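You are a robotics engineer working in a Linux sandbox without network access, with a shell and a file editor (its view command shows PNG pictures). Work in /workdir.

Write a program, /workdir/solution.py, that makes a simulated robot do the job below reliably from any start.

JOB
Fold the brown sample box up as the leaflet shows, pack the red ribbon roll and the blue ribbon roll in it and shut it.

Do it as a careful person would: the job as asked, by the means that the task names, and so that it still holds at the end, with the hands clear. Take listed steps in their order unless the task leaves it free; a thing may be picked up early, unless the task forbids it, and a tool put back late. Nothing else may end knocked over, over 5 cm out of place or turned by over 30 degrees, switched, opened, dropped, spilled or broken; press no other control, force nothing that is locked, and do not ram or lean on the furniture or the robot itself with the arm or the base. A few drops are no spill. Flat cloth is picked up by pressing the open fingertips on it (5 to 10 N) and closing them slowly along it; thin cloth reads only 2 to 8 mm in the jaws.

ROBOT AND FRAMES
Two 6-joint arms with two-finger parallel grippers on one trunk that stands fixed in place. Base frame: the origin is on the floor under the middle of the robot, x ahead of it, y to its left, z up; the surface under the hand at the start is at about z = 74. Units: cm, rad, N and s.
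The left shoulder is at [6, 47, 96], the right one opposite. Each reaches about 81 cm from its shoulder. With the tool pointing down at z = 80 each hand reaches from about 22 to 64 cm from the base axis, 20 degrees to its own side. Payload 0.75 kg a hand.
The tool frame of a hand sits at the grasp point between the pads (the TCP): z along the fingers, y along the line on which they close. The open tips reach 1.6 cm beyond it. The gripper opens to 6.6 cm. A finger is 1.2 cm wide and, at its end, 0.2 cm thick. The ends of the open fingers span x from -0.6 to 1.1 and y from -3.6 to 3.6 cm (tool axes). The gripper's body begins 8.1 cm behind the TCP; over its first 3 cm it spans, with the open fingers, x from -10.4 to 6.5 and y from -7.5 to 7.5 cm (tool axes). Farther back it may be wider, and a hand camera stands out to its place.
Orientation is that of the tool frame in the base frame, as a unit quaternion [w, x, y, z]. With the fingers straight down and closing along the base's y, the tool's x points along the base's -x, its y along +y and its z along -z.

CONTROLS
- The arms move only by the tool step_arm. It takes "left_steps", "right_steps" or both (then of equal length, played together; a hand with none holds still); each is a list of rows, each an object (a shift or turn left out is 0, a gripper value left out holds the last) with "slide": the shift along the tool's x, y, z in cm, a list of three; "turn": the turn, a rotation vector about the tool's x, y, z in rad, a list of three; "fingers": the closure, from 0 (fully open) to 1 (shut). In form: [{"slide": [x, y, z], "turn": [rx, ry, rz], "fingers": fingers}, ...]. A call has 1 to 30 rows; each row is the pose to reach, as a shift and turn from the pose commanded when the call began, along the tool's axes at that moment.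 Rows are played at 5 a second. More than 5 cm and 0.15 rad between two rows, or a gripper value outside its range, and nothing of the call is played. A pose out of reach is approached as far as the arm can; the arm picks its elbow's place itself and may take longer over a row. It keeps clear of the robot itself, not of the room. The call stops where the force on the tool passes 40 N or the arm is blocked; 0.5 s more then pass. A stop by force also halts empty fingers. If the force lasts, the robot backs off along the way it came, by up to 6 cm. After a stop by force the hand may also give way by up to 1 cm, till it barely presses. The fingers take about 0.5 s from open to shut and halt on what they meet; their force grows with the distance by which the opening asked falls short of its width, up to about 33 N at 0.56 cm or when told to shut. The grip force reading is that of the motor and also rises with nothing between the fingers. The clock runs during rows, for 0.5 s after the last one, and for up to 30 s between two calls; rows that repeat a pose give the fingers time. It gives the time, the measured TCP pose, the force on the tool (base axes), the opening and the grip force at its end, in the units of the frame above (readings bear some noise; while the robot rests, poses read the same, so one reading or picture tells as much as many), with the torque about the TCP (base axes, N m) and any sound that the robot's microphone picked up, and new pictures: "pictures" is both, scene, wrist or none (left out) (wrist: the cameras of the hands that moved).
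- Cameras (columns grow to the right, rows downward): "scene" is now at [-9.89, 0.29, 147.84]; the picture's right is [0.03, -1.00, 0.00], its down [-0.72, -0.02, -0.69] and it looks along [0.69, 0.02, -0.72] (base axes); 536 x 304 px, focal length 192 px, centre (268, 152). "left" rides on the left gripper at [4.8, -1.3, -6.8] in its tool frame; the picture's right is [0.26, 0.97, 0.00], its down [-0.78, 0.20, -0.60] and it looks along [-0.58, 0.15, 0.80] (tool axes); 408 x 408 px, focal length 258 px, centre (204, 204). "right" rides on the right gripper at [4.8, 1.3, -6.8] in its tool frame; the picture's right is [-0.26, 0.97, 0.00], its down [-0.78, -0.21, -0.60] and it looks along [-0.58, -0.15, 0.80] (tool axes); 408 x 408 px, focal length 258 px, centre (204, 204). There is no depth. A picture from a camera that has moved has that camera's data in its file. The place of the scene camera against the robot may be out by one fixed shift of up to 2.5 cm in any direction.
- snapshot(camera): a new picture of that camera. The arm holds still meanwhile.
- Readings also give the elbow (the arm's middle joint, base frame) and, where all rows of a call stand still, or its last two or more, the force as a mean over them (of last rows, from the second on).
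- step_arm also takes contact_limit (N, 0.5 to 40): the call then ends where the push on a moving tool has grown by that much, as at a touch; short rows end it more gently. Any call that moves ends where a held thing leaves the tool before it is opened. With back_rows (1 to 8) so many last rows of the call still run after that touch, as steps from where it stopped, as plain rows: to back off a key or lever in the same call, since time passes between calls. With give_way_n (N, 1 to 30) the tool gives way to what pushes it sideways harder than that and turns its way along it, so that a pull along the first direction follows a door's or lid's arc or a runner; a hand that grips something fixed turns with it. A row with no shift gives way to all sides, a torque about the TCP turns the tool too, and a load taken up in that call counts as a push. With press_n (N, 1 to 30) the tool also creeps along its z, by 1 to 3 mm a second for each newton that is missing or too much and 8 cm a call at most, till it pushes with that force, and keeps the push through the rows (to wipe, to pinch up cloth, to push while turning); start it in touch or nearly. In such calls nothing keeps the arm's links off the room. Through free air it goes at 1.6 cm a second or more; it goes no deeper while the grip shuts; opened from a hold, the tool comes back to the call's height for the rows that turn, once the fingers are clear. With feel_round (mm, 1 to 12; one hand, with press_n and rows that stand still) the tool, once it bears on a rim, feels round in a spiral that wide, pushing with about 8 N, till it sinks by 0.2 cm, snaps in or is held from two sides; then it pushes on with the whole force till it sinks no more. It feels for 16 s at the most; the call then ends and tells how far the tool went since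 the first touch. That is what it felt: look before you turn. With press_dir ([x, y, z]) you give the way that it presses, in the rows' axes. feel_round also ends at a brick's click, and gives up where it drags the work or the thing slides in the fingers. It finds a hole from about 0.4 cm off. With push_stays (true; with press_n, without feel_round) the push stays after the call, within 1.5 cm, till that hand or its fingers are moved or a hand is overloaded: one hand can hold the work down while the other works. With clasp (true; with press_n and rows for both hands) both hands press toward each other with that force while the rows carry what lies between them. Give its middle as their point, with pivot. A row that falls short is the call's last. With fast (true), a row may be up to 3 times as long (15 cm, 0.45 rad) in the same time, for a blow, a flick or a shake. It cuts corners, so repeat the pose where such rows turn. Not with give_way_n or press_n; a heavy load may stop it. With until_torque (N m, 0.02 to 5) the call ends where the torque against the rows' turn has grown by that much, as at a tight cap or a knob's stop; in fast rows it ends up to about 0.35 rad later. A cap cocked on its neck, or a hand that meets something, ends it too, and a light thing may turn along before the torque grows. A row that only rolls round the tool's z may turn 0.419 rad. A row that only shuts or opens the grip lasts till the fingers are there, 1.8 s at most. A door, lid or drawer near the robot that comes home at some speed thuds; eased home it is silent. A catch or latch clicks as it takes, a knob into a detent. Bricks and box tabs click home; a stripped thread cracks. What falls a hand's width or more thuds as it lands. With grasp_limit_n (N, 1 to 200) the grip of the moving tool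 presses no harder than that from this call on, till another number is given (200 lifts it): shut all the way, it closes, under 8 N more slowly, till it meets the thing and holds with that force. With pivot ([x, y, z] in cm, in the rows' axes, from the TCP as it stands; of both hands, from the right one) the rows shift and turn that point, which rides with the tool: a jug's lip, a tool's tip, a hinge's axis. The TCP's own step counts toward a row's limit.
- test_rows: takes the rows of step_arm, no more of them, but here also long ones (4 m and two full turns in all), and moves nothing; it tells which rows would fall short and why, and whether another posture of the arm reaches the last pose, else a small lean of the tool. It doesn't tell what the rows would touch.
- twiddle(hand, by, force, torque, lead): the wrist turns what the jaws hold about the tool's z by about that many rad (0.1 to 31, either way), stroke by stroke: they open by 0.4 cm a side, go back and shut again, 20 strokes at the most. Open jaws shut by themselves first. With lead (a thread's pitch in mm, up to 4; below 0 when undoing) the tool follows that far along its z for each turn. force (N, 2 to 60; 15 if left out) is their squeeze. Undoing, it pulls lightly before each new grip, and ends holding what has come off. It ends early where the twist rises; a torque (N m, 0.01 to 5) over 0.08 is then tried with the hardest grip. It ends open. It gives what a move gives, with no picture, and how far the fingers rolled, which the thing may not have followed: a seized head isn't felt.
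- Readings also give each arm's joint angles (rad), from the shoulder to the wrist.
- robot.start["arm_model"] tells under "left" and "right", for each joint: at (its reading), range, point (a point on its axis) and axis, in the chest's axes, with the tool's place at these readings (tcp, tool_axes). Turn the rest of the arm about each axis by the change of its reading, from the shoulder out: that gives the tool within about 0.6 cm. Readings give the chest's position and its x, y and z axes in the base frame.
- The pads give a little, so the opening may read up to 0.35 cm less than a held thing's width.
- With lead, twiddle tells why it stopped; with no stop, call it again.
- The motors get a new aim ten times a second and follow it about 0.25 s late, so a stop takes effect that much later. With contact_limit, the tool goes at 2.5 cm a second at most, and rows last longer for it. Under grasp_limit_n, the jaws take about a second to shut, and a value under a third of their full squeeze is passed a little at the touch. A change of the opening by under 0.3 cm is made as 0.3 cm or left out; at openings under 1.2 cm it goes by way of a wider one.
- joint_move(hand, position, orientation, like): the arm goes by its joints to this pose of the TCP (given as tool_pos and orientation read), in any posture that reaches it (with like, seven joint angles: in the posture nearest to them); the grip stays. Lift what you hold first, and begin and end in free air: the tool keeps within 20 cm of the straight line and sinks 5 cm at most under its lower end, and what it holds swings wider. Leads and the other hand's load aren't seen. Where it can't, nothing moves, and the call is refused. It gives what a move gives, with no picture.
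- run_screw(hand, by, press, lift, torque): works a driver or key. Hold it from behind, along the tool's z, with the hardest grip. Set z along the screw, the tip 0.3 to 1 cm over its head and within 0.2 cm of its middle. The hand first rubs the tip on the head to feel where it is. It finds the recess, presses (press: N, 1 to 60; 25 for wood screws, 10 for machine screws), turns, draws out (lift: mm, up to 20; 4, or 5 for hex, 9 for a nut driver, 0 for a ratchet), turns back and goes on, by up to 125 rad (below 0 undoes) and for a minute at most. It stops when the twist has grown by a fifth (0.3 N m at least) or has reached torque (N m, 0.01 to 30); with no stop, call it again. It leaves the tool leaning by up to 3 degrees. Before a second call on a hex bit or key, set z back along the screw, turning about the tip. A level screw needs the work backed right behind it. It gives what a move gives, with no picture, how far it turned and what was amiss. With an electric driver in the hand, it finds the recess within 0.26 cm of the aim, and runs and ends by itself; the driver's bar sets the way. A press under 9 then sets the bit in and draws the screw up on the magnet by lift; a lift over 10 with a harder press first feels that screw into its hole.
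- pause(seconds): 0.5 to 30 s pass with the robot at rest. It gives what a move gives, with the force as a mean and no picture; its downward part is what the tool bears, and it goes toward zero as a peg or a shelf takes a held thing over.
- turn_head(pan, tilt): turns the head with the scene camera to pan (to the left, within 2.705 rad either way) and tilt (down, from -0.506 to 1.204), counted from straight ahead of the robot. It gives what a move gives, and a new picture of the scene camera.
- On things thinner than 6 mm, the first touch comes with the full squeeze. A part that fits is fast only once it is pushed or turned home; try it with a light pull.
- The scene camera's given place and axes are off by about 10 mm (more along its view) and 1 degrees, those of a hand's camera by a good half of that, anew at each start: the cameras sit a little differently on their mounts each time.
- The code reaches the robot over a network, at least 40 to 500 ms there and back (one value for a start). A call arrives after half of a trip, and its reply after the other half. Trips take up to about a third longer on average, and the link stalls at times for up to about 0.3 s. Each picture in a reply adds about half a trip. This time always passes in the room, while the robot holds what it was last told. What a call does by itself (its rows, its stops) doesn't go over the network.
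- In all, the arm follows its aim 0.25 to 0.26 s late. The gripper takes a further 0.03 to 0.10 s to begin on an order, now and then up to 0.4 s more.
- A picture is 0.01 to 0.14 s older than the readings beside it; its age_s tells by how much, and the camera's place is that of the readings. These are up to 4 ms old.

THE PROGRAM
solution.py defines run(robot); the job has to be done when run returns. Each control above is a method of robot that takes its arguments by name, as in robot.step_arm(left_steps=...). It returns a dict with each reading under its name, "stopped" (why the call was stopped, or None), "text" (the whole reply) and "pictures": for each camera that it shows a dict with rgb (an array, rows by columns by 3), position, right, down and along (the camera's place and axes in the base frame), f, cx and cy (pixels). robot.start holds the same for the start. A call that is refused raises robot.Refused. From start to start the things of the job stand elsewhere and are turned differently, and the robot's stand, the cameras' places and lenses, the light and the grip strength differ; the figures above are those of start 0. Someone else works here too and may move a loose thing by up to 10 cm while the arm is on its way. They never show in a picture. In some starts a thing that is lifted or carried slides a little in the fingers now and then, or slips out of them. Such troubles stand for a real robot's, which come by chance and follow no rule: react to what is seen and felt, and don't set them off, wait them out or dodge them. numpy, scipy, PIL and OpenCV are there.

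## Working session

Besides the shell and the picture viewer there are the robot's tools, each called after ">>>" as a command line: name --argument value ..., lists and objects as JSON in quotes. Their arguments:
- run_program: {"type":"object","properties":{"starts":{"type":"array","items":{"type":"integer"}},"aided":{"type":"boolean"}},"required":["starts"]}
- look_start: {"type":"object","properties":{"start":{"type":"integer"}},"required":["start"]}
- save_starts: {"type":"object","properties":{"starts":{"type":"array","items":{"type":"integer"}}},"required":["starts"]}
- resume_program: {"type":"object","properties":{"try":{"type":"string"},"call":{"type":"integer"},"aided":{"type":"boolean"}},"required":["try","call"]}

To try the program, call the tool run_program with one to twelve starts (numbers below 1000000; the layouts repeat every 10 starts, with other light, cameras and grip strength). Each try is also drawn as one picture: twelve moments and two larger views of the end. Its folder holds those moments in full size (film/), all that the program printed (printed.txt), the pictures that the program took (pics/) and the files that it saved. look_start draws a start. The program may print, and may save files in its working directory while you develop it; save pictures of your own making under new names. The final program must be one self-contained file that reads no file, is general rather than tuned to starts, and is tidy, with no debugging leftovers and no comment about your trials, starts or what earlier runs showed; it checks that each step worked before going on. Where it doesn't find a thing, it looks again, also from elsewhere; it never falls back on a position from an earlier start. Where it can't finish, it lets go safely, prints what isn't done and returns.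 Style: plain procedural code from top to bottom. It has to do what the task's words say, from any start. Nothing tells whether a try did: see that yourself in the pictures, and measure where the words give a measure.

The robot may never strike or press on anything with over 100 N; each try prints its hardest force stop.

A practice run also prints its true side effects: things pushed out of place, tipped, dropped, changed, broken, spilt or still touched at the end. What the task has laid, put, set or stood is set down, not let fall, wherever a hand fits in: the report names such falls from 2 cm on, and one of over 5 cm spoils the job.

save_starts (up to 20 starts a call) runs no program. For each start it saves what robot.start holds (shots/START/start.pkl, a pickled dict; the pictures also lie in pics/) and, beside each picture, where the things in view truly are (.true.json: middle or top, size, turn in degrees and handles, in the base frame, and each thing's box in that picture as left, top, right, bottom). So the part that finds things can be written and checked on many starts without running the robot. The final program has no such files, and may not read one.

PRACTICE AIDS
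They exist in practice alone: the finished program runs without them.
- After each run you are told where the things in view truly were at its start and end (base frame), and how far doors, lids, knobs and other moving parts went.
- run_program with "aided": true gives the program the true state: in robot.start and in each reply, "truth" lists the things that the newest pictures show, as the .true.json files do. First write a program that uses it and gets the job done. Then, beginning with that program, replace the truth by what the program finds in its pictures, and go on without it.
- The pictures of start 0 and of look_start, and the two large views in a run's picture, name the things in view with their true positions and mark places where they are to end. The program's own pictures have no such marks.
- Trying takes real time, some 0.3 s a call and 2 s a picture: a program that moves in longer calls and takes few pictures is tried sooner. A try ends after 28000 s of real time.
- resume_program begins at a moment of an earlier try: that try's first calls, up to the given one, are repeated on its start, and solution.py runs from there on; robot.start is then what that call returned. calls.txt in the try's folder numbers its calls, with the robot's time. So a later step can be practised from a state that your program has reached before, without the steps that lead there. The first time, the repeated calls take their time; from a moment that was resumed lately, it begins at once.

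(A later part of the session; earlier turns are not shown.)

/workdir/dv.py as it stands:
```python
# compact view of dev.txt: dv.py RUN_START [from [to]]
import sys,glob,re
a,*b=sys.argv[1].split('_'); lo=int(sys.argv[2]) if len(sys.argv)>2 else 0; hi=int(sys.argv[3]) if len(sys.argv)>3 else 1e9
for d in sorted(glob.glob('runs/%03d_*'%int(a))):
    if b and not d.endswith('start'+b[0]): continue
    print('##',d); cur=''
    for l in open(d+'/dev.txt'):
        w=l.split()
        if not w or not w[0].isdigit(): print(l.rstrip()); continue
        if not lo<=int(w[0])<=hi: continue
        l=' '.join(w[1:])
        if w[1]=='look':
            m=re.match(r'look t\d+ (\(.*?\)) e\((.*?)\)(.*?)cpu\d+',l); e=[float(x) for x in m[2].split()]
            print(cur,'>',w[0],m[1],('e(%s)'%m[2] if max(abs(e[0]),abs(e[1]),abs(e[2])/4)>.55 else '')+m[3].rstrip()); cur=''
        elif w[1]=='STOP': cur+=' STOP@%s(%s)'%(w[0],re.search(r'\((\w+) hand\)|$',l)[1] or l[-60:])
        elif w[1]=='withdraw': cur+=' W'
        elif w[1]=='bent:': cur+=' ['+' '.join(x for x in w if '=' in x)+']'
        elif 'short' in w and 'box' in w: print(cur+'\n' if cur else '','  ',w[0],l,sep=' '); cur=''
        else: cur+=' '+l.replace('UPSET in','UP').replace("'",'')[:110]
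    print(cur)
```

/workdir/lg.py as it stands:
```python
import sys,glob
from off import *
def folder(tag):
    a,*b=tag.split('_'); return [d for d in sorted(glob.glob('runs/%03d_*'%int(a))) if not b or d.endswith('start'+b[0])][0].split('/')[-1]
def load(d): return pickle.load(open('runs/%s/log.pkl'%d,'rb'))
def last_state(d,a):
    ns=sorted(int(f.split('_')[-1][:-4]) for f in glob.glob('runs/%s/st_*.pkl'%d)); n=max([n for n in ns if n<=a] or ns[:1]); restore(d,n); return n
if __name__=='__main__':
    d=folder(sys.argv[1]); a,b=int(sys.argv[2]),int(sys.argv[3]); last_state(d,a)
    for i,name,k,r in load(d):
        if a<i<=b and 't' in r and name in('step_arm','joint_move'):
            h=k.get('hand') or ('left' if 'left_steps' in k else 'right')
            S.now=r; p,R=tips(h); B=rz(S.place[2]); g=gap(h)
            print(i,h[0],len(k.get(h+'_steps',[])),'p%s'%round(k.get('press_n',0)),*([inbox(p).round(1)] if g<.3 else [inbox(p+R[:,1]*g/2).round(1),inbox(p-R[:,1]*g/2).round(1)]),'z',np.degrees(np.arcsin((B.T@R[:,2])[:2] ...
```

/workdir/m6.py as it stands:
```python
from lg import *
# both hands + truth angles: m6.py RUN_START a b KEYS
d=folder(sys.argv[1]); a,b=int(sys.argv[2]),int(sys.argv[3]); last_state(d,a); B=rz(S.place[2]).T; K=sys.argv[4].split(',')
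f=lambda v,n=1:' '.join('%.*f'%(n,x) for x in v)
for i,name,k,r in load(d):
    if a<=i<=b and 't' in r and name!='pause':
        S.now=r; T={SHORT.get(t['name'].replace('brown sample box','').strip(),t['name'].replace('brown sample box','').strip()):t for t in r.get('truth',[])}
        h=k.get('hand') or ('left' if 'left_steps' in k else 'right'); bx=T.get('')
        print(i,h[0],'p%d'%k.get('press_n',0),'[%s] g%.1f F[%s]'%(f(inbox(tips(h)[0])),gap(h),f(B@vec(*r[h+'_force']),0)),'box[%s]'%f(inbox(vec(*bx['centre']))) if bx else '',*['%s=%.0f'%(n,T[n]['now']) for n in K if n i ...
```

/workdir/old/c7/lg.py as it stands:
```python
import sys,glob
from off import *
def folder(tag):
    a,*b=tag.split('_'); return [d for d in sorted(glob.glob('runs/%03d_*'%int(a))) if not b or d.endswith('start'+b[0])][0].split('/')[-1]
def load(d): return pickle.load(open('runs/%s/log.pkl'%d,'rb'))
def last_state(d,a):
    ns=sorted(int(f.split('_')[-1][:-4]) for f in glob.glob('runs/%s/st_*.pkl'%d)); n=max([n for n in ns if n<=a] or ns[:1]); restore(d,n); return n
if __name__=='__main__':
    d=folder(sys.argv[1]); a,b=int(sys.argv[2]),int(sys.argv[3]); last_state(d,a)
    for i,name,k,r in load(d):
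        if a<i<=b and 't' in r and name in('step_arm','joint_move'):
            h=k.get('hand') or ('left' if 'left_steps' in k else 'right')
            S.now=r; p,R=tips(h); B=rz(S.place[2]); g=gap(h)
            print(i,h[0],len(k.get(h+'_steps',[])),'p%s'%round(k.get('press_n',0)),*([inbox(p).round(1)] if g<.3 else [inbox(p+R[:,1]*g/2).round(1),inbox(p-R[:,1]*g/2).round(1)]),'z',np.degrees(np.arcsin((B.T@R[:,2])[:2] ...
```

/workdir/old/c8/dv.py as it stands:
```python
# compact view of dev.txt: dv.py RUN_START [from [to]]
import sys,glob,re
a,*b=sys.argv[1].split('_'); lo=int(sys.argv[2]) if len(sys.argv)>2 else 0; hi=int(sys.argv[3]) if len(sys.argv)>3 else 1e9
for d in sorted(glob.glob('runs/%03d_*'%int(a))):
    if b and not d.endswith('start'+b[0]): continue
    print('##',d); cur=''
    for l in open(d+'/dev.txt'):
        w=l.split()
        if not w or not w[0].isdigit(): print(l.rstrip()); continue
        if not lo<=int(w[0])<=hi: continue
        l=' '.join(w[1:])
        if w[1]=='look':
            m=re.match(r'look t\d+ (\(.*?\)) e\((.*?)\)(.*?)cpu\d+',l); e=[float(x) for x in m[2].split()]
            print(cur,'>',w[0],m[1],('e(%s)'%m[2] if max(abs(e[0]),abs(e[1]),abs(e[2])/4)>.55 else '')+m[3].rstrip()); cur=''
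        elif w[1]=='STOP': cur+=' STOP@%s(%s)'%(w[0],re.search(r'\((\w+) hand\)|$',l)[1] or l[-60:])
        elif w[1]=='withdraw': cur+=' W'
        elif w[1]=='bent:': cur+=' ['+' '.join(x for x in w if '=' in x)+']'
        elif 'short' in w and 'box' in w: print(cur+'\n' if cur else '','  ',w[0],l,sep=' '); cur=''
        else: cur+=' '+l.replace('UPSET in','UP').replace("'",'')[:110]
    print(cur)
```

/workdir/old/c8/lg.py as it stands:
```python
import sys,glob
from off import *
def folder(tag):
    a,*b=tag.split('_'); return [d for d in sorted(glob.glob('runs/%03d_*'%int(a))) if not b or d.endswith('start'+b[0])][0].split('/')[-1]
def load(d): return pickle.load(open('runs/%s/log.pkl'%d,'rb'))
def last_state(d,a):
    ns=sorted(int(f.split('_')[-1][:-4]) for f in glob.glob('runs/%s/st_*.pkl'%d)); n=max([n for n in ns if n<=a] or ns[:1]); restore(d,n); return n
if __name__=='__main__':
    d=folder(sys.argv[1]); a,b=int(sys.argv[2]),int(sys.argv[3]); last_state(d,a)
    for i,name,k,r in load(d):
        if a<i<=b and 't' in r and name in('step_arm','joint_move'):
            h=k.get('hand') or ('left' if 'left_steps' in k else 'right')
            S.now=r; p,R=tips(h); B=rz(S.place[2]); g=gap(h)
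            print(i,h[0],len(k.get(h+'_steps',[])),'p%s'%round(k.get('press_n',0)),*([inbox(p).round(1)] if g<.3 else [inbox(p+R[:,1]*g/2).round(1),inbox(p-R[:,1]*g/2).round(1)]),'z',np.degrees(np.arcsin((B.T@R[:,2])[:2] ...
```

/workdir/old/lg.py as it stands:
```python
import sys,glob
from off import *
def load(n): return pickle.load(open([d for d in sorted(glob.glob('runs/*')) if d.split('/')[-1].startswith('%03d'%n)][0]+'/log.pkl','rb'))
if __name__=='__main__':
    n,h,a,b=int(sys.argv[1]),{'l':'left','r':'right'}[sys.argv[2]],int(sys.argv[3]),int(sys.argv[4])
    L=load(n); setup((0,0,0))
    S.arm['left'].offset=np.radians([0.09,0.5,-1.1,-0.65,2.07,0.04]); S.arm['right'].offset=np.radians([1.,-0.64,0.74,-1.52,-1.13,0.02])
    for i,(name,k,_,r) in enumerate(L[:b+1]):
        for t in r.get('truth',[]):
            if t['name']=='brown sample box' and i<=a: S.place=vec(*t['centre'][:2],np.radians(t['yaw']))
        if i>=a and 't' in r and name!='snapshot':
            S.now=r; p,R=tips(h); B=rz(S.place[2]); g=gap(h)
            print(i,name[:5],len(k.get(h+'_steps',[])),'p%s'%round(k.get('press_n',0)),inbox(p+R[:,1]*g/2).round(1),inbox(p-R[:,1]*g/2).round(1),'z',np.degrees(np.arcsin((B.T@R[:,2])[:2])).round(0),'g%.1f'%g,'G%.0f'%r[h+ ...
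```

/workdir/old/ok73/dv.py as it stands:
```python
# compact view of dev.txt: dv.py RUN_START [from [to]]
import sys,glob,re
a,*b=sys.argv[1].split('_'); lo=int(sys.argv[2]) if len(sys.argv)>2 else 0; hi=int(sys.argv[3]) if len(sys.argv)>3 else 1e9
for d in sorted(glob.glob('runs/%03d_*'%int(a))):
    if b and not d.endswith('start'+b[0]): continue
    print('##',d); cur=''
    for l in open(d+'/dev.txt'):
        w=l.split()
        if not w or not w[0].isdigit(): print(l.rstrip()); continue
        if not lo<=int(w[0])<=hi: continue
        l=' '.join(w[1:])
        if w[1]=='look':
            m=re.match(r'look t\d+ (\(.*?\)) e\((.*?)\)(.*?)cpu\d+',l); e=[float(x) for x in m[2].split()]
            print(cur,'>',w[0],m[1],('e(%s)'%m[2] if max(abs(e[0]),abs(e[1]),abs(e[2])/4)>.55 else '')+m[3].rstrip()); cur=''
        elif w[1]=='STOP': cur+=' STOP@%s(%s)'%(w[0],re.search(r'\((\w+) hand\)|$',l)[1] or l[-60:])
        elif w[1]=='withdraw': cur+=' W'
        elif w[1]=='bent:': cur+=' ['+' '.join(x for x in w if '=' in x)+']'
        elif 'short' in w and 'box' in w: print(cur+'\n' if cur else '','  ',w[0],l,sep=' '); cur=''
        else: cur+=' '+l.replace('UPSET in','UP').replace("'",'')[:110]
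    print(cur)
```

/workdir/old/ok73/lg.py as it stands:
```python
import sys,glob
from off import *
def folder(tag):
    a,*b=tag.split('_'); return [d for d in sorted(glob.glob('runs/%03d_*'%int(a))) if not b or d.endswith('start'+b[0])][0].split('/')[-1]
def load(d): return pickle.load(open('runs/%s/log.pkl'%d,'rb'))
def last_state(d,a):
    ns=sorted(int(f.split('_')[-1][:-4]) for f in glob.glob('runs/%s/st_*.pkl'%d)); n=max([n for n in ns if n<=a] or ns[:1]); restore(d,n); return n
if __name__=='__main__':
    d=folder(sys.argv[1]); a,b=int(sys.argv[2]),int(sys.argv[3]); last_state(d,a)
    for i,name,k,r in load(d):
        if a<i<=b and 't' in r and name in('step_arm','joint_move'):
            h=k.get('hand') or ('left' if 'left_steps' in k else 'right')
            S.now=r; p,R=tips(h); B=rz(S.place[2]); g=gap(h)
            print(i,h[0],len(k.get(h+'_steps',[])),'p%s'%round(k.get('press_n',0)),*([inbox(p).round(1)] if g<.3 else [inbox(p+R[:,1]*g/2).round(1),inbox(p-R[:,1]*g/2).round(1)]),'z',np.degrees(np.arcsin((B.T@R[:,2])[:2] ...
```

```bash
cd /workdir && cat front.py && python dv.py 74_15 | cut -c1-260 | tail -32
```

```text
# ---------------------------------------------------------------- work with one hand holding the floor down

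FRONT = 'front wall', 'wall top', 'inner wall'
ENDS = {1: 'back', -1: 'front'}


def finger_points(sides):
    """The edges of the fingers on these sides (+1, -1) of the tool's y, from the middle of the pad's end."""
    return np.array([(x, y * (.21 + .43 * d), -d) for d in np.arange(0, 6.1, .5)
                     for x in (-.49 - .36 * d, .49 + .22 * d) for y in (0, *sides)])


def girth(R, normal, along, extent, sides=(1, -1)):
    """How far the fingers stand out from their tip towards a panel that reaches so far along them."""
    points = finger_points(sides) @ R.T
    return (points[points @ along <= extent] @ normal).max()


def spot(name, angles, x, y, z=CARD / 2):
    """A point of a panel, given on the flat blank, and the panel's axes, with these creases changed."""
    R, p = panel_frames(S.place, {**S.angles, **dict(angles)})[name]
    return p + R @ vec(x, y, z), R


def plan_hold(h, end):
    """Shut fingers on the floor, leaning away from the end of the box that is worked on."""
    point, obstacles, choices = at(0, -4.5 * end, CARD), work_balls(), []
    for side in range(-60, 61, 20):
        for lean, R in leanings(h, point, (20, 32), range(0, 360, 30), side):
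            margin = comfort(h, [(point, R)], 0, obstacles)
            if margin > 0:
                balls = arm_balls(h, solve(h, point, R), 0)
                into = ((balls[:, :3] - at(0, 0)) @ way(0, end) + balls[:, 3]).max()
                choices.append(option(min(margin, 1), max(into + 3, 0) / 8 + lean / 400, h=h, pose=(point, R), balls=balls))
    return best_of(choices)


def plan_end(end):
    """The hold that leaves the other hand most room for all that is to be done at that end."""
    choices = []
    for h in HANDS:
        hold = plan_hold(h, end)
        hold.score, jobs = hold.margin, [(plan_ear, side, end) for side in SIDES if S.angles[ear_name(side, end)] < 60]
        for planner, *arguments in jobs + [(plan_break,), (plan_front,)] * (end < 0):
            if hold.margin > -1:
                depend(hold, planner(hold, *arguments))
        choices.append(hold)
    return best_of(choices)


def held(planner, *arguments):
    """Have one hand hold the floor down as this planner has it, unless it does so already."""
    if S.hold is None or S.hold.kind != (planner, arguments):
        if S.hold:
            let_up()
            look()
        hold = arrange(planner, *arguments)
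        approach(hold.h, *hold.pose, 0)
        bear_down(hold.h, PIN)
        nudge(hold.h, press=PIN, hold=2, push_stays=True)
        hold.kind, S.hold, S.busy = (planner, arguments), hold, {hold.h}
        look()
        if S.hold is None:
            raise Upset
    return S.hold


def let_up():
    if S.hold:
        h, S.hold = S.hold.h, None
        home = unit((S.arm[h].shoulder - tips(h)[0]) * (1, 1, 0))
        slide(h, -.05 * (PIN - 6) * home, 6, 3, hold=1)
        lift(h, 9)
        S.busy = set()


def push_along(plan, back):
    """Come down at the first pose, go through the others, ease off to one of them and rise."""
    h = feasible(plan).h
    approach(h, *plan.poses[0], plan.gaps[0], stop=0)
    for k in range(1, len(plan.poses)):
        if strive(h, *plan.poses[k], plan.gaps[k], 3 if k == len(plan.poses) - 1 else 1, 2) > 1.8:
            break
    for k in range(k - 1, back - 1 if k > back else -1, -1):
        follow(h, [plan.poses[k]], .8, gaps=plan.gaps[k])
    follow(h, [(plan.poses[k][0] + 9 * UP, plan.poses[k][1])], 1.5)


# ---------------------------------------------------------------- the ears

def ear_name(side, end):
    return '%s %s ear' % (SIDES[side], ENDS[end])


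def plan_ear(hold, side, end):
    """One pad pushes the ear round, low down: pushed high up, the side would tip in and ground it."""
    name = ear_name(side, end)
    h, obstacles, choices = OTHER[hold.h], work_balls(), []
    angles = np.linspace(S.angles[name], 156 if end > 0 else 168, 9)
    spots = [spot(name, {name: angle}, 8.9 * side, 12.2 * end) for angle in angles]
    for lean in (15, 25, 35):
        for first, last in ((14, -22), (14, -8), (6, -22), (6, -8), (0, -15)):
            for flip in (1, -1):
                poses, gaps, high = [], [], 0
                for k, (point, panel) in enumerate(spots):
                    tilt = np.interp(angles[k], (30, 130), (first, last))
                    R = about(way(-end, 0), lean) @ about(way(0, side), tilt) @ frame(-UP, way(side * flip, 0))
                    normal, along = panel[:, 2], side * panel[:, 0]
                    off = girth(R, normal, along, 3.5, [flip])
                    high = max(high, (off - girth(R, normal, along, .8, [flip])) * (1 if angles[k] < 60 else .4))
                    opening = np.interp(angles[k], (75, 115), (3, 0))
                    finger = point - normal * (off + CARD / 2 + 1.2 * (k == 0))
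                    finger[2] = max(finger[2], TABLE + 1.1)
                    poses.append((finger - flip * R[:, 1] * opening / 2, R))
                    gaps.append(opening)
                choices.append(option(comfort(h, poses[::2], 2, obstacles, hold.balls), high + lean / 400,
                                      h=h, poses=poses, gaps=gaps, back=np.abs(angles - 72).argmin()))
    return best_of(choices)


def fold_ear(side, end):
    plan = plan_ear(held(plan_end, end), side, end)
    S.expected = {ear_name(side, end): 82}
    push_along(plan, plan.back)


# ---------------------------------------------------------------- the front wall

# Front wall, wall top and inner wall as they go over, with the hand's lean and opening.
ROLL_OVER = [(80, 0, 52, -45, 6), (90, 5, 60, -42, 6.5), (90, 15, 80, -36, 6.5), (90, 35, 90, -28, 5.6),
             (90, 55, 95, -18, 4), (90, 70, 98, -8, 2.2), (90, 85, 95, 0, 1.2)]


def plan_break(hold):
    """Take the inner wall by its faces and lift the front wall by it."""
    h, obstacles, choices = OTHER[hold.h], work_balls(FRONT), []
    first = S.angles['front wall']
    states = [(first, 0, max(40 - first, S.angles['inner wall'])), (max(first, 20), 0, 36), (max(first, 42), 0, 22),
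              (65, 0, 10), (86, 0, -4), (48, 0, 38)]
    spots = [spot('inner wall', zip(FRONT, state), 0, -16.3) for state in states]
    for tilt in range(-20, 31, 10):
        for flip in (1, -1):
            poses = [(point, about(way(0, 1), tilt) @ frame(R[:, 1], flip * R[:, 2])) for point, R in spots]
            choices.append(option(comfort(h, poses, 3, obstacles, hold.balls), (tilt / 60) ** 2, h=h, poses=poses))
    return best_of(choices)


def raise_front():
    plan = feasible(plan_break(held(plan_end, -1)))
    h, (tip, R) = plan.h, plan.poses[0]
    arrive(h, tip - 8 * R[:, 2] + 2 * UP, R)
    S.expected = {'front wall': 42, 'inner wall': 24}
    follow(h, [(tip - 4 * R[:, 2], R), (tip, R)], 1.2, gaps=4.5)
    nudge(h, gaps=0, hold=4, grasp_limit_n=200)
    for pose in plan.poses[1:-1]:
        strive(h, *pose, 0, 2, 2.5)
    tip, R = plan.poses[-1]
    follow(h, [(tip, R)], 1)
    nudge(h, gaps=4, hold=2)
    follow(h, [(tip - 4 * R[:, 2], R), (tip - 8 * R[:, 2] + 2 * UP, R)], 1.5)


def plan_seat(h, other):
    """Shut fingers laid across the top of the front wall from inside the box."""
    obstacles, choices = work_balls(FRONT), []
    for x in (-4, -2.5, 2.5, 4):
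        for swing_by in (-30, -15, 0, 15, 30):
            for lean in (62, 67):
                for turn in (0, 180):
                    R = about(UP, swing_by) @ about(way(-1, 0), lean) @ frame(-UP, about(UP, turn) @ way(0, 1))
                    under = finger_points((1, -1)) @ R.T
                    under = under[np.abs(under @ way(0, 1) - 1.5) < .5]
                    tip = at(x, -7.6, 5.6) - 1.5 * way(0, 1) - under[:, 2].min() * UP
                    margin = comfort(h, [(tip, R), (tip + 4 * UP, R)], 0, obstacles, other)
                    choices.append(option(margin, abs(swing_by) / 100 + abs(lean - 67) / 30, h=h, pose=(tip, R)))
    return best_of(choices)


def plan_front(hold):
    """One finger pushes the inner wall up, over and down; the other comes down outside the front wall."""
    h, now = OTHER[hold.h], vec(*(S.angles[name] for name in FRONT), -45, 0)
    path = [np.r_[np.maximum(state[:3], np.minimum(now[:3], (0, 55, 70))), state[3:]] for state in ROLL_OVER]
    path = [now, now, (now + path[0]) / 2] + path
    points = [spot('inner wall', zip(FRONT, state), 0, -16.4 if k < 3 else -16.9, -2.5 if k == 0 else -.2)[0]
              for k, state in enumerate(path)]
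    obstacles, choices = work_balls(FRONT), []
    inward, axis = way(0, 1), way(-1, 0)
    for flip in (1, -1):
        rolls, seats = [], []
        for tilt in range(-20, 31, 10):
            R = about(inward, tilt) @ frame(-UP, flip * inward)
            poses = [astride(point, R, -inward, axis, *state[3:]) for point, state in zip(points, path)]
            rolls.append(option(comfort(h, poses, 2, obstacles, hold.balls), (tilt / 90) ** 2,
                                h=h, poses=poses, gaps=[state[4] for state in path]))
        for x, tilt in ((3, 28), (3, 18), (-3, -12), (-3, -22)):
            pose = at(x, -7.75, 2.3), about(inward, tilt) @ frame(-UP, flip * inward)
            clasp = option(comfort(h, [pose], 1.5, obstacles, hold.balls))
            if clasp.margin > 0:
                seats.append(plan_seat(hold.h, arm_balls(h, solve(h, *pose), 1.5)))
                seats[-1].clasp = pose
                depend(seats[-1], clasp)
        plan = best_of(rolls)
        plan.seat = depend(plan, best_of(seats))
        choices.append(plan)
    return best_of(choices)


def press_ridge(h, tip, R):
    strive(h, tip + .9 * UP, R, 0, 2, 1.5)
    for force in (5, 12, 19, 26, 26):
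        slide(h, (tip - tips(h)[0]) * (1.3, 1.3, 0) + .25 * way(0, 1) * (force > 5), force, 3, hold=2 + 3 * (force == 5))


def ease_off(h):
    slide(h, -.5 * way(0, 1), 5, 3, hold=2)
    lift(h, 1.2)


def roll_over():
    """Roll the inner wall over. Its top is creased with the jaws loose, then the tabs are pressed into their slots."""
    plan = feasible(plan_front(held(plan_end, -1)))
    jaws, h, (tip, R), clasp = plan.h, plan.seat.h, plan.seat.pose, plan.seat.clasp
    approach(jaws, *plan.poses[0], 0, stop=0)
    S.expected, S.clicks = dict(zip(FRONT, (90, 88, 92))), 0
    for pose, opening in zip(plan.poses[1:], plan.gaps[1:]):
        strive(jaws, *pose, opening, 2, 2, grasp_limit_n=200)
    follow(jaws, [clasp], 1, 4, 1.7)
    strive(jaws, *clasp, 1.7, 3, 2)
    let_up()
    goto(h, tip + 6 * UP, R)
    press_ridge(h, tip, R)
    for _ in range(3):
        ease_off(h)
        nudge(jaws, gaps=0, hold=4, grasp_limit_n=200)
        if gap(jaws) < .5:      # the wall isn't between them
            raise Upset
        nudge(jaws, gaps=0, hold=3, grasp_limit_n=5)
        ridge = tip + way(0, 1) * ((tips(jaws)[0] - at(0, -7.8)) @ way(0, 1))
        press_ridge(h, ridge, R)
        if S.clicks >= 2:
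            break
    nudge(jaws, gaps=3, hold=2)
    slide(h, (ridge - tips(h)[0]) * (1.3, 1.3, 0) + .25 * way(0, 1), 26, 3, hold=6)
    ease_off(h)
    follow(h, [(ridge + 7 * UP, R)])
    follow(jaws, [(clasp[0] - 9 * clasp[1][:, 2], clasp[1])], 1.5)
 roll_over > 591 (40.0 0.5 178)  LBE=81/78
 STOP@605(left) UP roll_over [strive:2139, strive:322, play:260] W > 617 (39.9 0.2 178) e(0.4 -0.6 -1) RS=82/82 FW=49/52 WT=9/17 IW=45/28
 > 621 (39.9 0.2 178) e(0.4 -0.6 -1) WT=10/17 IW=44/28
 erect 1 > 634 (39.6 0.2 178) e(0.4 -0.6 -1) WT=10/17 IW=46/28
 erect -1 > 647 (39.4 0.3 177) e(0.4 -0.6 -1) RFE=81/85 RBE=75/78 WT=4/17 IW=46/28
 roll_over > 658 (39.7 0.9 177)  WT=3/17 IW=46/28
 HEARD click, click > 714 (39.1 0.9 178)  LS=88/89 RS=90/89 LFE=102/90 RFE=81/90 LBE=76/78 FW=88/89 WT=77/88 IW=101/91
 stroke left lid wing > 744 (36.4 0.6 179) 
 stroke left lid wing > 769 (33.5 0.7 181) 
 stroke left lid wing > 795 (31.7 0.7 181)  RBE=73/78
 stroke left lid wing > 821 (31.5 0.8 181)  RBE=71/78 LW=79/78
 bend left lid wing 168 [LW=168] > 837 (31.8 1.2 180)  RBE=73/78 LW=100/96
 stroke right lid wing carry [40. 0. 3.14] > 851 (39.8 0.2 178) 
 > 880 (41.0 -0.4 179) 
 stroke right lid wing > 902 (42.0 -0.8 180) 
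 stroke right lid wing > 924 (42.9 -1.6 181) e(0.4 -0.6 -0) LW=100/96 RW=45/46
 stroke right lid wing > 949 (43.2 -2.0 181) e(0.4 -0.6 -0) RBE=72/77 LW=100/96 RW=73/72
 bend right lid wing 168 [RW=168] > 965 (43.1 -2.1 181) e(0.4 -0.6 -0) LW=100/96 RW=97/95
 stroke lid flap > 993 (44.0 0.1 179) e(0.4 -0.6 -1) LW=100/96
 stroke lid flap > 1016 (43.8 1.3 178) e(0.5 -0.6 -1) LW=100/96
 stroke lid flap > 1038 (44.9 3.1 176) e(0.5 -0.6 -0) LW=100/96
 stroke lid flap > 1063 (45.7 2.9 174) e(0.5 -0.6 -1) LW=100/96 FL=71/76
 lift_lid > 1074 (46.2 1.8 174) e(0.5 -1.0 -1) LW=100/96 FL=77/76
 > 1090 (46.3 1.6 174) e(0.5 -0.7 -0) WT=90/78 IW=90/100 BW=17/20 LID=18/15 LW=100/96 FL=47/49
 raise_back_wall > 1108 (45.9 2.8 174)  RBE=85/82 WT=90/78 IW=90/100 BW=27/29 LID=22/21 LW=100/96
 move_roll red UP move_roll [g:2107, move_roll:1873] W > 1124 (45.9 2.8 174)  WT=90/78 IW=90/100 LW=100/96
 move_roll blue > 1148 (46.0 2.8 174) e(0.6 -0.5 -1) WT=90/78 IW=90/100 LW=100/96
 move_roll red > 1172 (45.9 2.8 174)  WT=90/78 IW=90/100 LW=100/96
 shut_lid > 1223 (47.6 4.9 173) e(0.6 -0.6 -1) WT=90/82 IW=90/98 BW=47/48 LID=48/48 LW=100/94 FL=16/-0
 shut_lid STOP@1262(left) UP shut_lid [strive:2139, strive:322, play:260] W > 1272 (50.3 8.5 171) e(0.7 -0.7 -1) LBE=83/88 LID=52/50 FL=62/68
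 shut_lid > 1313 (51.8 10.1 171) e(0.6 -0.7 -1) LBE=89/88 FL=70/78
 W end real 976
```

```bash
cd /workdir && for s in 19 18; do python dv.py 74_$s | cut -c1-260 | tail -14; done; python dv.py 74_16 | cut -c1-260 | tail -22; python dv.py 74_10 | cut -c1-260
```

```text
 stroke right lid wing > 848 (43.5 -0.5 181) e(0.1 0.8 1) RW=73/72
 bend right lid wing 168 [RW=169] > 864 (43.4 -0.5 182) e(0.0 0.8 1) RW=97/96
 stroke lid flap > 894 (43.0 1.2 181) e(0.0 0.7 1)
 stroke lid flap > 918 (42.9 1.6 181) e(-0.0 0.7 1)
 stroke lid flap > 945 (43.2 1.3 180) e(0.0 0.7 2) FL=77/80
 lift_lid > 956 (43.9 0.0 179)  FL=81/80
 > 972 (44.1 -0.3 179) e(0.0 0.7 1) RBE=75/79 WT=90/78 IW=90/102 BW=18/21 LID=19/16 FL=46/48
 raise_back_wall > 990 (43.4 0.9 180) e(0.1 0.9 1) LBE=80/83 RBE=86/83 WT=90/78 IW=90/102 BW=29/32
 move_roll red > 1014 (43.4 0.9 180) e(0.1 0.9 1) WT=90/78 IW=90/102
 move_roll blue > 1038 (43.3 0.9 180) e(0.0 0.9 1) WT=90/78 IW=90/102
 shut_lid > 1083 (43.7 1.6 181) e(-0.1 0.9 1) LBE=79/86 WT=90/77 IW=90/102 BW=42/49 LID=59/52 FL=4/-2
 shut_lid STOP@1095(right) UP shut_lid [strive:2139, strive:322, play:260] W > 1105 (44.3 2.4 182) e(-0.0 0.9 1) LBE=79/86 RBE=78/86 WT=90/77 IW=90/102 BW=49/52 LW=95/89 FL=0/-2
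 shut_lid > 1151 (44.9 9.9 181) e(-0.1 0.8 1) LBE=78/85 RBE=87/86 WT=90/77 IW=90/102 BW=44/45 LW=95/84 FL=51/78
 W end real 841
 stroke right lid wing > 965 (44.5 -0.6 176)  RW=35/60
 stroke right lid wing > 990 (44.7 -1.2 177)  RW=73/73
 bend right lid wing 168 [RW=170] > 1006 (44.6 -1.3 176)  RW=97/96
 stroke lid flap > 1035 (45.2 0.8 175) 
 stroke lid flap > 1059 (45.2 2.0 173) 
 stroke lid flap > 1083 (45.3 2.9 172) 
 stroke lid flap > 1109 (45.4 3.0 171)  FL=77/80
 lift_lid > 1120 (46.1 1.9 171)  FL=80
 > 1136 (46.3 1.6 170)  WT=90/78 IW=90/101 BW=19/20 LID=15/15 FL=48
 raise_back_wall > 1154 (45.6 2.7 171)  LBE=81/84 RBE=84/82 WT=90/78 IW=90/101 BW=27/28 LID=20/19
 move_roll red > 1178 (45.6 2.7 171)  WT=90/78 IW=90/101
 move_roll blue > 1202 (45.6 2.7 171)  WT=90/78 IW=90/101
 shut_lid > 1248 (46.4 4.3 171)  LBE=81/89 RBE=83/89 WT=90/78 IW=90/101 BW=85/87 LID=93/84 FL=54/92
 end real 904
 stroke left lid wing > 793 (33.1 -7.5 186) 
 stroke left lid wing > 821 (32.8 -7.2 185)  LW=71/70
 bend left lid wing 168 [LW=166] > 837 (32.4 -7.0 184)  RBE=74/78 LW=95/94
 stroke right lid wing carry [40. -8. 3.14] > 851 (40.1 -8.0 180) 
 > 881 (41.1 -8.3 181) 
 stroke right lid wing > 903 (41.9 -8.6 182) 
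 stroke right lid wing > 926 (42.9 -8.2 182)  RW=61/62
 bend right lid wing 168 [RW=165] > 942 (42.9 -8.3 182)  RW=95/94
 stroke lid flap > 970 (43.4 -5.8 180)  RBE=74/78
 stroke lid flap > 992 (43.2 -4.4 179)  RBE=72/78
 stroke lid flap > 1017 (43.7 -3.1 178)  LBE=70/77 RBE=71/77 FL=35/57
 stroke lid flap > 1043 (44.6 -2.7 176)  LBE=72/77 RBE=71/77 FL=66/84
 lift_lid > 1054 (45.1 -3.8 177)  LBE=70/77 RBE=69/77 FL=70/84
 > 1070 (45.3 -4.4 176)  LBE=75/78 RBE=72/79 WT=90/79 IW=90/100 BW=19/19 LID=17/18 FL=46/47
 raise_back_wall > 1089 (45.1 -2.9 178)  LBE=79/81 RBE=76/81 WT=90/79 IW=90/100 BW=25/26 LID=27/28
 move_roll red > 1113 (45.1 -2.9 178)  LBE=77/81 RBE=76/81 WT=90/79 IW=90/100
 move_roll blue UP move_roll [g:2107, move_roll:1866] W > 1125 (45.1 -3.0 178)  RBE=76/81 WT=90/79 IW=90/100
 move_roll blue UP move_roll [g:2107, move_roll:1866] W > 1137 (45.1 -3.0 178)  RBE=76/81 WT=90/79 IW=90/100
 move_roll blue UP move_roll [g:2107, move_roll:1866] W > 1149 (45.1 -3.0 178)  RBE=76/81 WT=90/79 IW=90/100
 move_roll blue UP move_roll [g:2107, move_roll:1866] W > 1161 (45.1 -3.0 178)  RBE=75/81 WT=90/79 IW=90/100
 move_roll blue UP move_roll [g:2107, move_roll:1866] W > 1173 (45.1 -3.0 178)  RBE=75/81 WT=90/79 IW=90/100
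 W end real 816
## runs/074_start10
 calibrated miss 0.26 [ 0.2 0. -0.3 0.5 -0.5 5.4] [-0.6 -0. -0.4 0.1 2.2 -0.2] move_roll red > 85 (32.6 -18.8 151) 
 move_roll blue > 109 (32.6 -18.8 151) 
 stroke left side > 140 (32.4 -18.7 148) 
 stroke left side > 165 (32.0 -18.7 146) 
 stroke left side > 190 (31.7 -18.6 143) 
 stroke left side > 216 (30.6 -18.5 141)  LS=72/73
 bend left side 154 [LS=142 LFE=-14 LBE=-14] > 231 (30.0 -18.5 141)  LS=83/82
 stroke right side carry [40. -8. 3.14] > 245 (40.4 -8.1 180) 
 > 272 (40.9 -8.1 182) 
 stroke right side > 293 (41.8 -7.7 184) 
 stroke right side > 317 (41.5 -6.9 188)  RS=60/63
 bend right side 154 [RS=147 RFE=-25 RBE=-25] > 333 (41.1 -7.0 189)  LS=78 RS=87/84 RFE=-7/-7 RBE=-8/-8
 stroke inner wall carry [40. -5. 2.97] > 346 (40.1 -4.7 171)  RFE=-4/-7
 score 0.1 margin 0.1 left > 378 (40.1 -5.9 173)  RFE=-3/-7
 stroke inner wall score 0.1 margin 0.1 left REACH left hand out of reach, approached as far as the arm can REACH left hand out of reach, approached as far as the arm can REACH left hand out of reach, approached as far as the arm can > 405 (43.0 -5.6 176)  RS=
 carry [40. -8. 3.14] > 418 (39.8 -7.9 181)  RS=79/79
 fold_ear 1 1 > 429 (40.3 -8.9 181)  LS=76/81
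 > 450 (40.4 -9.1 181)  RS=75/74 RFE=5/-7 RBE=80/79
 fold_ear -1 1 > 471 (40.6 -9.2 181)  LS=72/76 RFE=1/-7 LBE=80/81
 fold_ear 1 -1 > 480 (40.2 -8.5 181)  RFE=-5/-7 IW=57/61
 > 491 (40.4 -8.2 181)  LS=71/76 RS=77/74
 STOP@501(left) UP fold_ear [strive:2139, strive:322, play:260] W > 513 (43.5 -9.8 168)  RFE=-1/-4 IW=61/60
 fold_ear 1 -1 carry [40. -8. 3.14] > 526 (40.0 -8.0 181)  IW=55/60
 > 537 (40.3 -7.5 181)  LS=71/76
 > 553 (43.0 -8.2 169)  LS=72/76 RBE=74/79 IW=62
 fold_ear 1 -1 > 569 (45.4 -9.2 152)  LBE=86/80
 fold_ear 1 -1 score -0.2 margin -0.2 left UP fold_ear [push_along:1446, feasible:2131, feasible:1094] W > 577 (42.5 -9.9 152)  LBE=81/80
 W end real 446
```

```bash
cd /workdir && python m6.py 74_15 1172 1223 BW,LID,FL; python m6.py 74_19 1038 1083 BW,LID,FL; python m6.py 74_18 1202 1248 BW,LID,FL
```

```text
1173 l p0 [-0.0 -11.8 12.8] g6.6 F[8 -3 0] box[0.6 -0.5 0.1] BW=29 LID=21 FL=50  
1175 l p0 [-0.1 -8.8 3.9] g5.2 F[9 -4 2] box[0.6 -0.5 0.1] BW=29 LID=21 FL=50  
1176 r p0 [0.0 31.8 15.0] g6.5 F[5 1 1] box[0.6 -0.5 0.1] BW=29 LID=21 FL=50  
1177 r p0 [-0.0 26.7 7.0] g6.5 F[5 4 2] box[0.6 -0.5 0.1] BW=29 LID=21 FL=50  
1178 r p0 [-0.0 20.0 13.1] g6.5 F[1 1 -5] box[0.6 -0.5 0.1] BW=42 LID=28 FL=50  
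1179 r p0 [-0.1 14.3 14.8] g6.5 F[6 6 0] box[0.6 -0.6 0.2] BW=57 LID=32 FL=50  
1180 r p0 [-0.2 8.4 11.6] g6.5 F[6 7 2] box[0.5 -0.6 0.1] BW=74 LID=42 FL=50  
1181 r p0 [-0.2 8.2 8.8] g6.5 F[-1 -1 3] box[0.6 -0.6 0.1] BW=78 LID=46 FL=50  
1182 r p0 [-0.0 7.9 6.3] g6.5 F[-1 -1 6] box[0.6 -0.6 0.1] BW=85 LID=50 FL=50  
1183 r p0 [-0.4 7.3 6.0] g6.5 F[6 8 4] box[0.3 -0.6 0.1] BW=90 LID=48 FL=50  
1184 r p0 [-0.4 7.1 5.9] g6.5 F[5 8 3] box[0.3 -0.6 0.1] BW=90 LID=51 FL=50  
1185 r p0 [-0.4 6.2 6.0] g6.5 F[5 8 4] box[0.3 -0.7 0.1] BW=90 LID=55 FL=50  
1186 r p0 [-0.4 6.1 6.0] g6.5 F[6 9 4] box[0.2 -0.8 0.1] BW=90 LID=55 FL=50  
1187 l p0 [0.2 -15.7 7.8] g5.2 F[-8 3 -5] box[0.7 -1.4 0.1] BW=90 LID=54 FL=50  
1188 l p0 [0.0 -4.1 20.9] g5.2 F[10 -4 -1] box[0.7 -1.5 0.1] BW=90 LID=54 FL=50  
1189 l p0 [-0.2 -3.2 19.5] g5.2 F[8 -4 -0] box[0.7 -1.5 0.1] BW=90 LID=54 FL=50  
1190 l p0 [0.1 -5.1 16.6] g5.2 F[-2 1 3] box[0.7 -1.5 0.1] BW=90 LID=54 FL=50  
1191 l p0 [0.1 -6.4 13.8] g5.2 F[-2 1 3] box[0.7 -1.5 0.1] BW=90 LID=58 FL=64  
1192 l p0 [0.1 -6.4 12.9] g5.2 F[2 -1 4] box[0.7 -1.5 0.1] BW=90 LID=60 FL=72  
1193 l p0 [-0.3 -6.1 12.2] g4.9 F[7 -5 3] box[0.4 -1.5 0.1] BW=90 LID=61 FL=86  
1194 l p0 [-0.4 -5.8 11.5] g4.6 F[7 -5 3] box[0.4 -1.5 0.1] BW=90 LID=57 FL=99  
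1195 l p0 [-0.0 -5.3 11.4] g4.6 F[-6 1 -1] box[0.4 -1.5 0.1] BW=90 LID=55 FL=64  
1196 l p0 [-0.2 -5.3 10.9] g4.1 F[0 -2 10] box[0.3 -1.6 0.1] BW=86 LID=62 FL=62  
1197 l p0 [-0.3 -5.4 10.4] g4.2 F[0 -4 10] box[0.2 -1.6 0.1] BW=84 LID=66 FL=60  
1198 l p0 [-0.6 -6.5 8.1] g4.6 F[-2 -2 5] box[-0.1 -1.3 0.1] BW=86 LID=76 FL=45  
1199 l p0 [-0.6 -6.3 8.3] g4.4 F[-5 -5 3] box[-0.1 -1.3 0.2] BW=85 LID=75 FL=42  
1200 l p0 [-0.8 -6.3 7.2] g4.4 F[2 -13 16] box[-0.4 -1.0 0.1] BW=86 LID=79 FL=37  
1201 l p0 [-0.8 -6.4 7.1] g4.4 F[-1 -13 18] box[-0.4 -0.9 0.1] BW=86 LID=79 FL=36  
1202 l p0 [-0.9 -6.4 7.2] g4.4 F[-3 -12 13] box[-0.5 -0.9 0.1] BW=86 LID=79 FL=35  
1203 l p0 [1.3 -4.2 6.4] g3.1 F[-1 0 0] box[0.5 -1.1 0.1] BW=87 LID=83 FL=-41 STOP 
1204 l p0 [1.3 -3.8 6.8] g3.1 F[1 -2 -3] box[0.5 -1.1 0.1] BW=86 LID=81 FL=-38  
1205 l p0 [0.7 -4.5 6.8] g3.1 F[9 -3 3] box[-0.0 -1.5 0.1] BW=88 LID=79 FL=-36  
1206 l p0 [0.1 -4.9 7.4] g3.4 F[9 -5 6] box[-0.6 -1.9 0.1] BW=87 LID=78 FL=-47  
1207 l p0 [0.1 -5.2 7.0] g3.5 F[-2 3 7] box[-0.6 -1.9 0.1] BW=88 LID=79 FL=-49  
1208 l p0 [0.1 -6.4 6.3] g5.5 F[-9 6 1] box[-0.5 -2.4 0.1] BW=88 LID=80 FL=-27  
1209 l p0 [0.1 -6.3 6.2] g5.4 F[9 -2 18] box[-0.5 -2.4 0.1] BW=87 LID=82 FL=-27  
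1210 l p0 [-0.1 -6.1 6.2] g5.5 F[11 -6 16] box[-0.6 -2.3 0.1] BW=86 LID=83 FL=-28  
1211 l p0 [-0.5 -5.8 6.0] g5.4 F[11 -5 21] box[-0.9 -2.2 0.1] BW=87 LID=83 FL=-31  
1212 l p0 [-0.6 -5.8 6.0] g5.4 F[11 -5 21] box[-0.9 -2.2 0.1] BW=87 LID=83 FL=-31  
1213 r p0 [-1.2 13.0 14.8] g6.5 F[-6 -5 -5] box[-1.0 -2.2 0.1] BW=87 LID=84 FL=-32  
1214 l p0 [-0.6 -9.5 15.8] g5.5 F[-1 2 -4] box[-0.8 -2.8 0.1] BW=80 LID=60 FL=-3  
1216 r p0 [8.2 47.8 30.1] g6.5 F[-6 2 -0] box[-0.8 -2.8 0.1] BW=80 LID=59 FL=-2  
1217 r p0 [9.0 39.9 25.0] g6.5 F[-5 2 -0] box[-0.8 -2.8 0.1] BW=80 LID=59 FL=-2  
1218 l p0 [15.8 -26.7 23.0] g5.5 F[-6 -0 -1] box[-0.8 -2.8 0.1] BW=48 LID=48 FL=-0  
1219 l p0 [15.7 -26.8 23.1] g6.6 F[-5 1 0] box[-0.8 -2.8 0.1] BW=48 LID=48 FL=-0  
1039 l p0 [-0.0 -11.8 12.8] g6.6 F[6 -4 1] box[0.0 0.9 0.1] BW=32 LID=18 FL=48  
1041 l p0 [-0.0 -8.9 3.9] g5.0 F[6 -4 2] box[0.0 0.9 0.1] BW=32 LID=18 FL=48  
1042 r p0 [-0.0 31.9 15.2] g6.6 F[6 -0 1] box[0.0 0.9 0.1] BW=32 LID=18 FL=48  
1043 r p0 [0.0 26.7 7.1] g6.6 F[5 2 2] box[0.0 0.9 0.1] BW=32 LID=18 FL=48  
1044 r p0 [-0.1 20.0 13.3] g6.6 F[0 -0 -5] box[0.0 0.9 0.1] BW=46 LID=22 FL=48  
1045 r p0 [-0.0 14.6 14.9] g6.6 F[6 5 -1] box[-0.1 0.7 0.1] BW=60 LID=26 FL=48  
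1046 r p0 [-0.3 9.6 14.0] g6.6 F[7 5 1] box[-0.1 0.7 0.1] BW=74 LID=31 FL=49  
1047 r p0 [-0.1 8.6 11.2] g6.6 F[-0 1 3] box[-0.1 0.7 0.1] BW=81 LID=32 FL=49  
1048 r p0 [-0.1 8.2 8.7] g6.6 F[-2 -1 4] box[-0.1 0.7 0.1] BW=84 LID=36 FL=49  
1049 r p0 [-0.1 8.0 6.2] g6.6 F[-1 -0 5] box[-0.1 0.7 0.1] BW=90 LID=39 FL=49  
1050 r p0 [-0.5 7.4 6.1] g6.6 F[7 8 4] box[-0.3 0.6 0.1] BW=90 LID=44 FL=49  
1051 r p0 [-0.5 7.4 6.0] g6.6 F[-4 1 -0] box[-0.3 0.6 0.1] BW=90 LID=45 FL=49  
1052 r p0 [-0.3 6.0 6.0] g6.6 F[7 8 5] box[-0.3 0.6 0.1] BW=90 LID=54 FL=49  
1053 l p0 [0.1 -15.8 7.8] g5.0 F[-7 3 -4] box[-0.1 0.2 0.1] BW=90 LID=53 FL=49  
1054 l p0 [0.0 -4.1 20.8] g5.0 F[7 -4 -1] box[-0.1 0.1 0.1] BW=90 LID=53 FL=49  
1055 l p0 [-0.1 -3.0 19.6] g5.0 F[6 -5 1] box[-0.1 0.1 0.1] BW=90 LID=53 FL=49  
1056 l p0 [0.1 -5.0 16.6] g5.0 F[-1 1 2] box[-0.1 0.1 0.1] BW=90 LID=53 FL=49  
1057 l p0 [0.1 -6.4 13.8] g5.0 F[-2 0 3] box[-0.1 0.1 0.1] BW=90 LID=54 FL=69  
1058 l p0 [-0.1 -6.4 12.9] g5.0 F[2 -1 2] box[-0.2 0.1 0.1] BW=90 LID=54 FL=78  
1059 l p0 [-0.2 -5.8 12.2] g4.7 F[6 -5 2] box[-0.2 -0.0 0.1] BW=90 LID=54 FL=63  
1060 l p0 [-0.2 -5.2 11.7] g4.4 F[6 -4 4] box[-0.2 -0.0 0.1] BW=90 LID=54 FL=63  
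1061 l p0 [-0.1 -5.2 10.6] g4.2 F[2 -4 8] box[-0.2 -0.0 0.1] BW=88 LID=60 FL=62  
1062 l p0 [-0.1 -5.2 10.4] g4.2 F[1 -4 9] box[-0.2 -0.0 0.1] BW=86 LID=64 FL=60  
1063 l p0 [-0.8 -6.1 8.3] g4.3 F[1 -7 10] box[-0.7 0.3 0.2] BW=85 LID=75 FL=43  
1064 l p0 [-0.3 -6.0 7.8] g3.2 F[2 -1 0] box[-0.6 0.3 0.1] BW=86 LID=78 FL=8 STOP 
1065 l p0 [-0.4 -5.4 8.9] g3.1 F[-8 4 -3] box[-0.5 0.3 0.1] BW=86 LID=73 FL=16  
1066 l p0 [-0.2 -5.3 6.8] g3.2 F[6 -6 6] box[-0.5 0.4 0.1] BW=86 LID=82 FL=-2  
1067 l p0 [-0.2 -5.1 7.2] g3.2 F[-1 -1 -3] box[-0.6 0.5 0.1] BW=86 LID=81 FL=-19  
1068 l p0 [-0.1 -5.2 6.8] g3.2 F[-6 5 0] box[-0.5 0.5 0.1] BW=86 LID=82 FL=-20  
1069 l p0 [-0.1 -5.4 6.8] g3.1 F[7 -7 2] box[-0.5 0.5 0.1] BW=87 LID=83 FL=-42  
1070 l p0 [0.2 -6.2 6.2] g5.5 F[-8 8 -2] box[-0.4 0.4 0.1] BW=90 LID=80 FL=-14  
1071 l p0 [0.3 -6.5 6.2] g5.5 F[-8 8 -2] box[-0.4 0.4 0.1] BW=90 LID=81 FL=-11  
1072 l p0 [0.3 -6.7 5.2] g5.5 F[2 -1 3] box[-0.4 0.4 0.1] BW=90 LID=85 FL=-17  
1073 l p0 [0.2 -6.6 4.4] g5.5 F[9 -9 9] box[-0.5 0.6 0.1] BW=89 LID=90 FL=-22  
1074 r p0 [-1.2 13.0 15.1] g6.6 F[-6 -3 -2] box[-0.5 0.6 0.1] BW=89 LID=90 FL=-22  
1075 l p0 [-0.0 -10.3 14.2] g5.5 F[-7 6 -2] box[-0.5 0.2 0.1] BW=83 LID=65 FL=-4  
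1077 r p0 [10.3 36.9 25.0] g6.6 F[-4 1 -1] box[-0.5 0.2 0.1] BW=83 LID=65 FL=-2  
1078 l p0 [10.6 -30.0 23.1] g5.5 F[-7 -0 -1] box[-0.5 0.2 0.1] BW=49 LID=52 FL=-2  
1079 l p0 [10.7 -29.9 23.1] g6.6 F[-4 -0 -2] box[-0.5 0.2 0.1] BW=49 LID=52 FL=-2  
1203 l p0 [0.0 -11.7 12.8] g6.6 F[9 -3 1] box[-0.1 0.5 0.1] BW=28 FL=49  
1205 l p0 [-0.0 -8.6 4.0] g5.0 F[8 -3 3] box[-0.1 0.5 0.1] BW=28 FL=49  
1206 r p0 [-0.0 32.4 14.2] g6.5 F[6 2 -0] box[-0.2 0.6 0.1] LID=19 FL=49  
1207 r p0 [-0.0 27.4 6.2] g6.5 F[5 3 2] box[-0.2 0.6 0.1] BW=28 LID=19 FL=49  
1208 r p0 [0.1 20.7 12.7] g6.5 F[0 1 -5] box[-0.2 0.6 0.1] BW=40 LID=27 FL=49  
1209 r p0 [0.1 15.0 14.8] g6.5 F[6 6 -1] box[-0.1 0.6 0.2] BW=57 LID=30 FL=49  
1210 r p0 [-0.2 9.8 14.0] g6.5 F[7 6 0] box[-0.2 0.6 0.1] BW=70 LID=37 FL=49  
1211 r p0 [-0.3 8.4 11.5] g6.5 F[-2 -2 3] box[-0.2 0.6 0.1] BW=75 LID=42 FL=49  
1212 r p0 [-0.0 8.2 8.7] g6.5 F[-1 -2 4] box[-0.2 0.6 0.1] BW=79 LID=44  
1213 r p0 [-0.1 7.9 6.3] g6.5 F[0 -1 4] box[-0.2 0.6 0.1] BW=89 LID=44  
1214 r p0 [-0.4 7.3 5.9] g6.5 F[7 9 3] box[-0.5 0.4 0.1] BW=90 LID=47 FL=49  
1215 r p0 [-0.4 7.2 5.8] g6.5 F[6 9 4] box[-0.5 0.3 0.1] BW=90 LID=49 FL=49  
1216 r p0 [-0.4 6.0 5.9] g6.5 F[6 11 3] box[-0.6 0.2 0.1] BW=90 LID=55 FL=49  
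1217 l p0 [0.1 -15.9 7.8] g5.0 F[-9 1 -5] box[-0.3 -0.2 0.1] BW=90 LID=54 FL=49  
1218 l p0 [0.1 -4.0 20.8] g5.0 F[9 -4 -0] box[-0.3 -0.3 0.1] BW=90 LID=53 FL=49  
1219 l p0 [-0.3 -3.1 19.6] g5.0 F[1 -0 2] box[-0.3 -0.4 0.1] BW=90 LID=53 FL=49  
1220 l p0 [0.1 -5.0 16.8] g5.0 F[-2 0 4] box[-0.3 -0.4 0.1] BW=90 LID=53 FL=49  
1221 l p0 [0.1 -6.4 13.7] g5.0 F[-2 2 3] box[-0.3 -0.4 0.1] BW=90 LID=57 FL=64  
1222 l p0 [0.0 -6.6 12.8] g5.0 F[0 -0 4] box[-0.3 -0.4 0.1] BW=90 LID=58 FL=72  
1223 l p0 [-0.1 -6.1 12.1] g4.7 F[9 -5 3] box[-0.3 -0.4 0.1] BW=90 LID=58 FL=85  
1224 l p0 [-0.2 -5.7 11.6] g4.4 F[8 -5 2] box[-0.4 -0.4 0.1] BW=90 LID=59 FL=98  
1225 l p0 [-0.2 -5.7 10.0] g3.6 F[-2 -2 4] box[-0.4 -0.4 0.1] BW=90 LID=63 FL=108  
1226 l p0 [-0.2 -6.3 8.1] g3.1 F[-1 -1 4] box[-0.4 -0.4 0.1] BW=90 LID=73 FL=108  
1227 l p0 [-0.3 -6.5 6.6] g3.1 F[-2 -1 4] box[-0.4 -0.4 0.1] BW=90 LID=79 FL=106  
1228 l p0 [-0.3 -6.5 6.5] g3.1 F[5 -4 3] box[-0.4 -0.4 0.1] BW=90 LID=80 FL=106  
1229 l p0 [-0.3 -6.5 6.5] g3.1 F[-1 -4 3] box[-0.4 -0.4 0.1] BW=90 LID=80 FL=106  
1230 l p0 [-0.2 -6.4 6.6] g3.1 F[-1 -1 -3] box[-0.4 -0.4 0.1] BW=89 LID=81 FL=102  
1231 l p0 [-0.2 -6.6 6.7] g3.1 F[10 -7 4] box[-0.4 -0.4 0.1] BW=88 LID=82 FL=94  
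1232 l p0 [0.4 -6.4 6.4] g5.5 F[-10 6 -1] box[-0.2 -0.7 0.1] BW=86 LID=82 FL=92  
1233 l p0 [0.2 -7.2 6.3] g5.5 F[-9 6 -2] box[-0.3 -1.2 0.1] BW=87 LID=83 FL=92  
1234 l p0 [0.2 -7.2 6.2] g5.5 F[0 1 16] box[-0.3 -1.2 0.1] BW=87 LID=83 FL=92  
1235 l p0 [0.0 -7.1 6.3] g5.4 F[5 -1 21] box[-0.4 -1.1 0.1] BW=87 LID=83 FL=93  
1236 l p0 [-0.7 -7.0 6.2] g5.3 F[8 -5 33] box[-0.8 -0.9 0.1] BW=87 LID=83 FL=93  
1237 l p0 [-0.9 -6.9 6.2] g5.3 F[5 -4 35] box[-1.0 -0.8 0.1] BW=87 LID=83 FL=93  
1238 r p0 [0.1 11.4 14.9] g6.5 F[-6 -6 -3] box[-1.1 -0.7 0.1] BW=87 LID=83 FL=93  
1239 l p0 [-0.9 -10.9 15.2] g5.5 F[-2 2 -4] box[-0.7 -1.3 0.1] BW=87 LID=84 FL=92  
1241 r p0 [0.1 11.7 30.8] g6.5 F[1 0 -4] box[-0.7 -1.3 0.1] LID=84 FL=92  
1242 r p0 [6.5 40.2 25.2] g6.5 F[-6 -0 -0] box[-0.7 -1.3 0.1] LID=84 FL=92  
1243 l p0 [16.9 -26.0 23.0] g5.5 F[-5 -2 -2] box[-0.7 -1.3 0.1] LID=84 FL=92  
1244 l p0 [16.8 -26.1 23.1] g6.6 F[-6 -0 -2] box[-0.7 -1.3 0.1] LID=84 FL=92  
```

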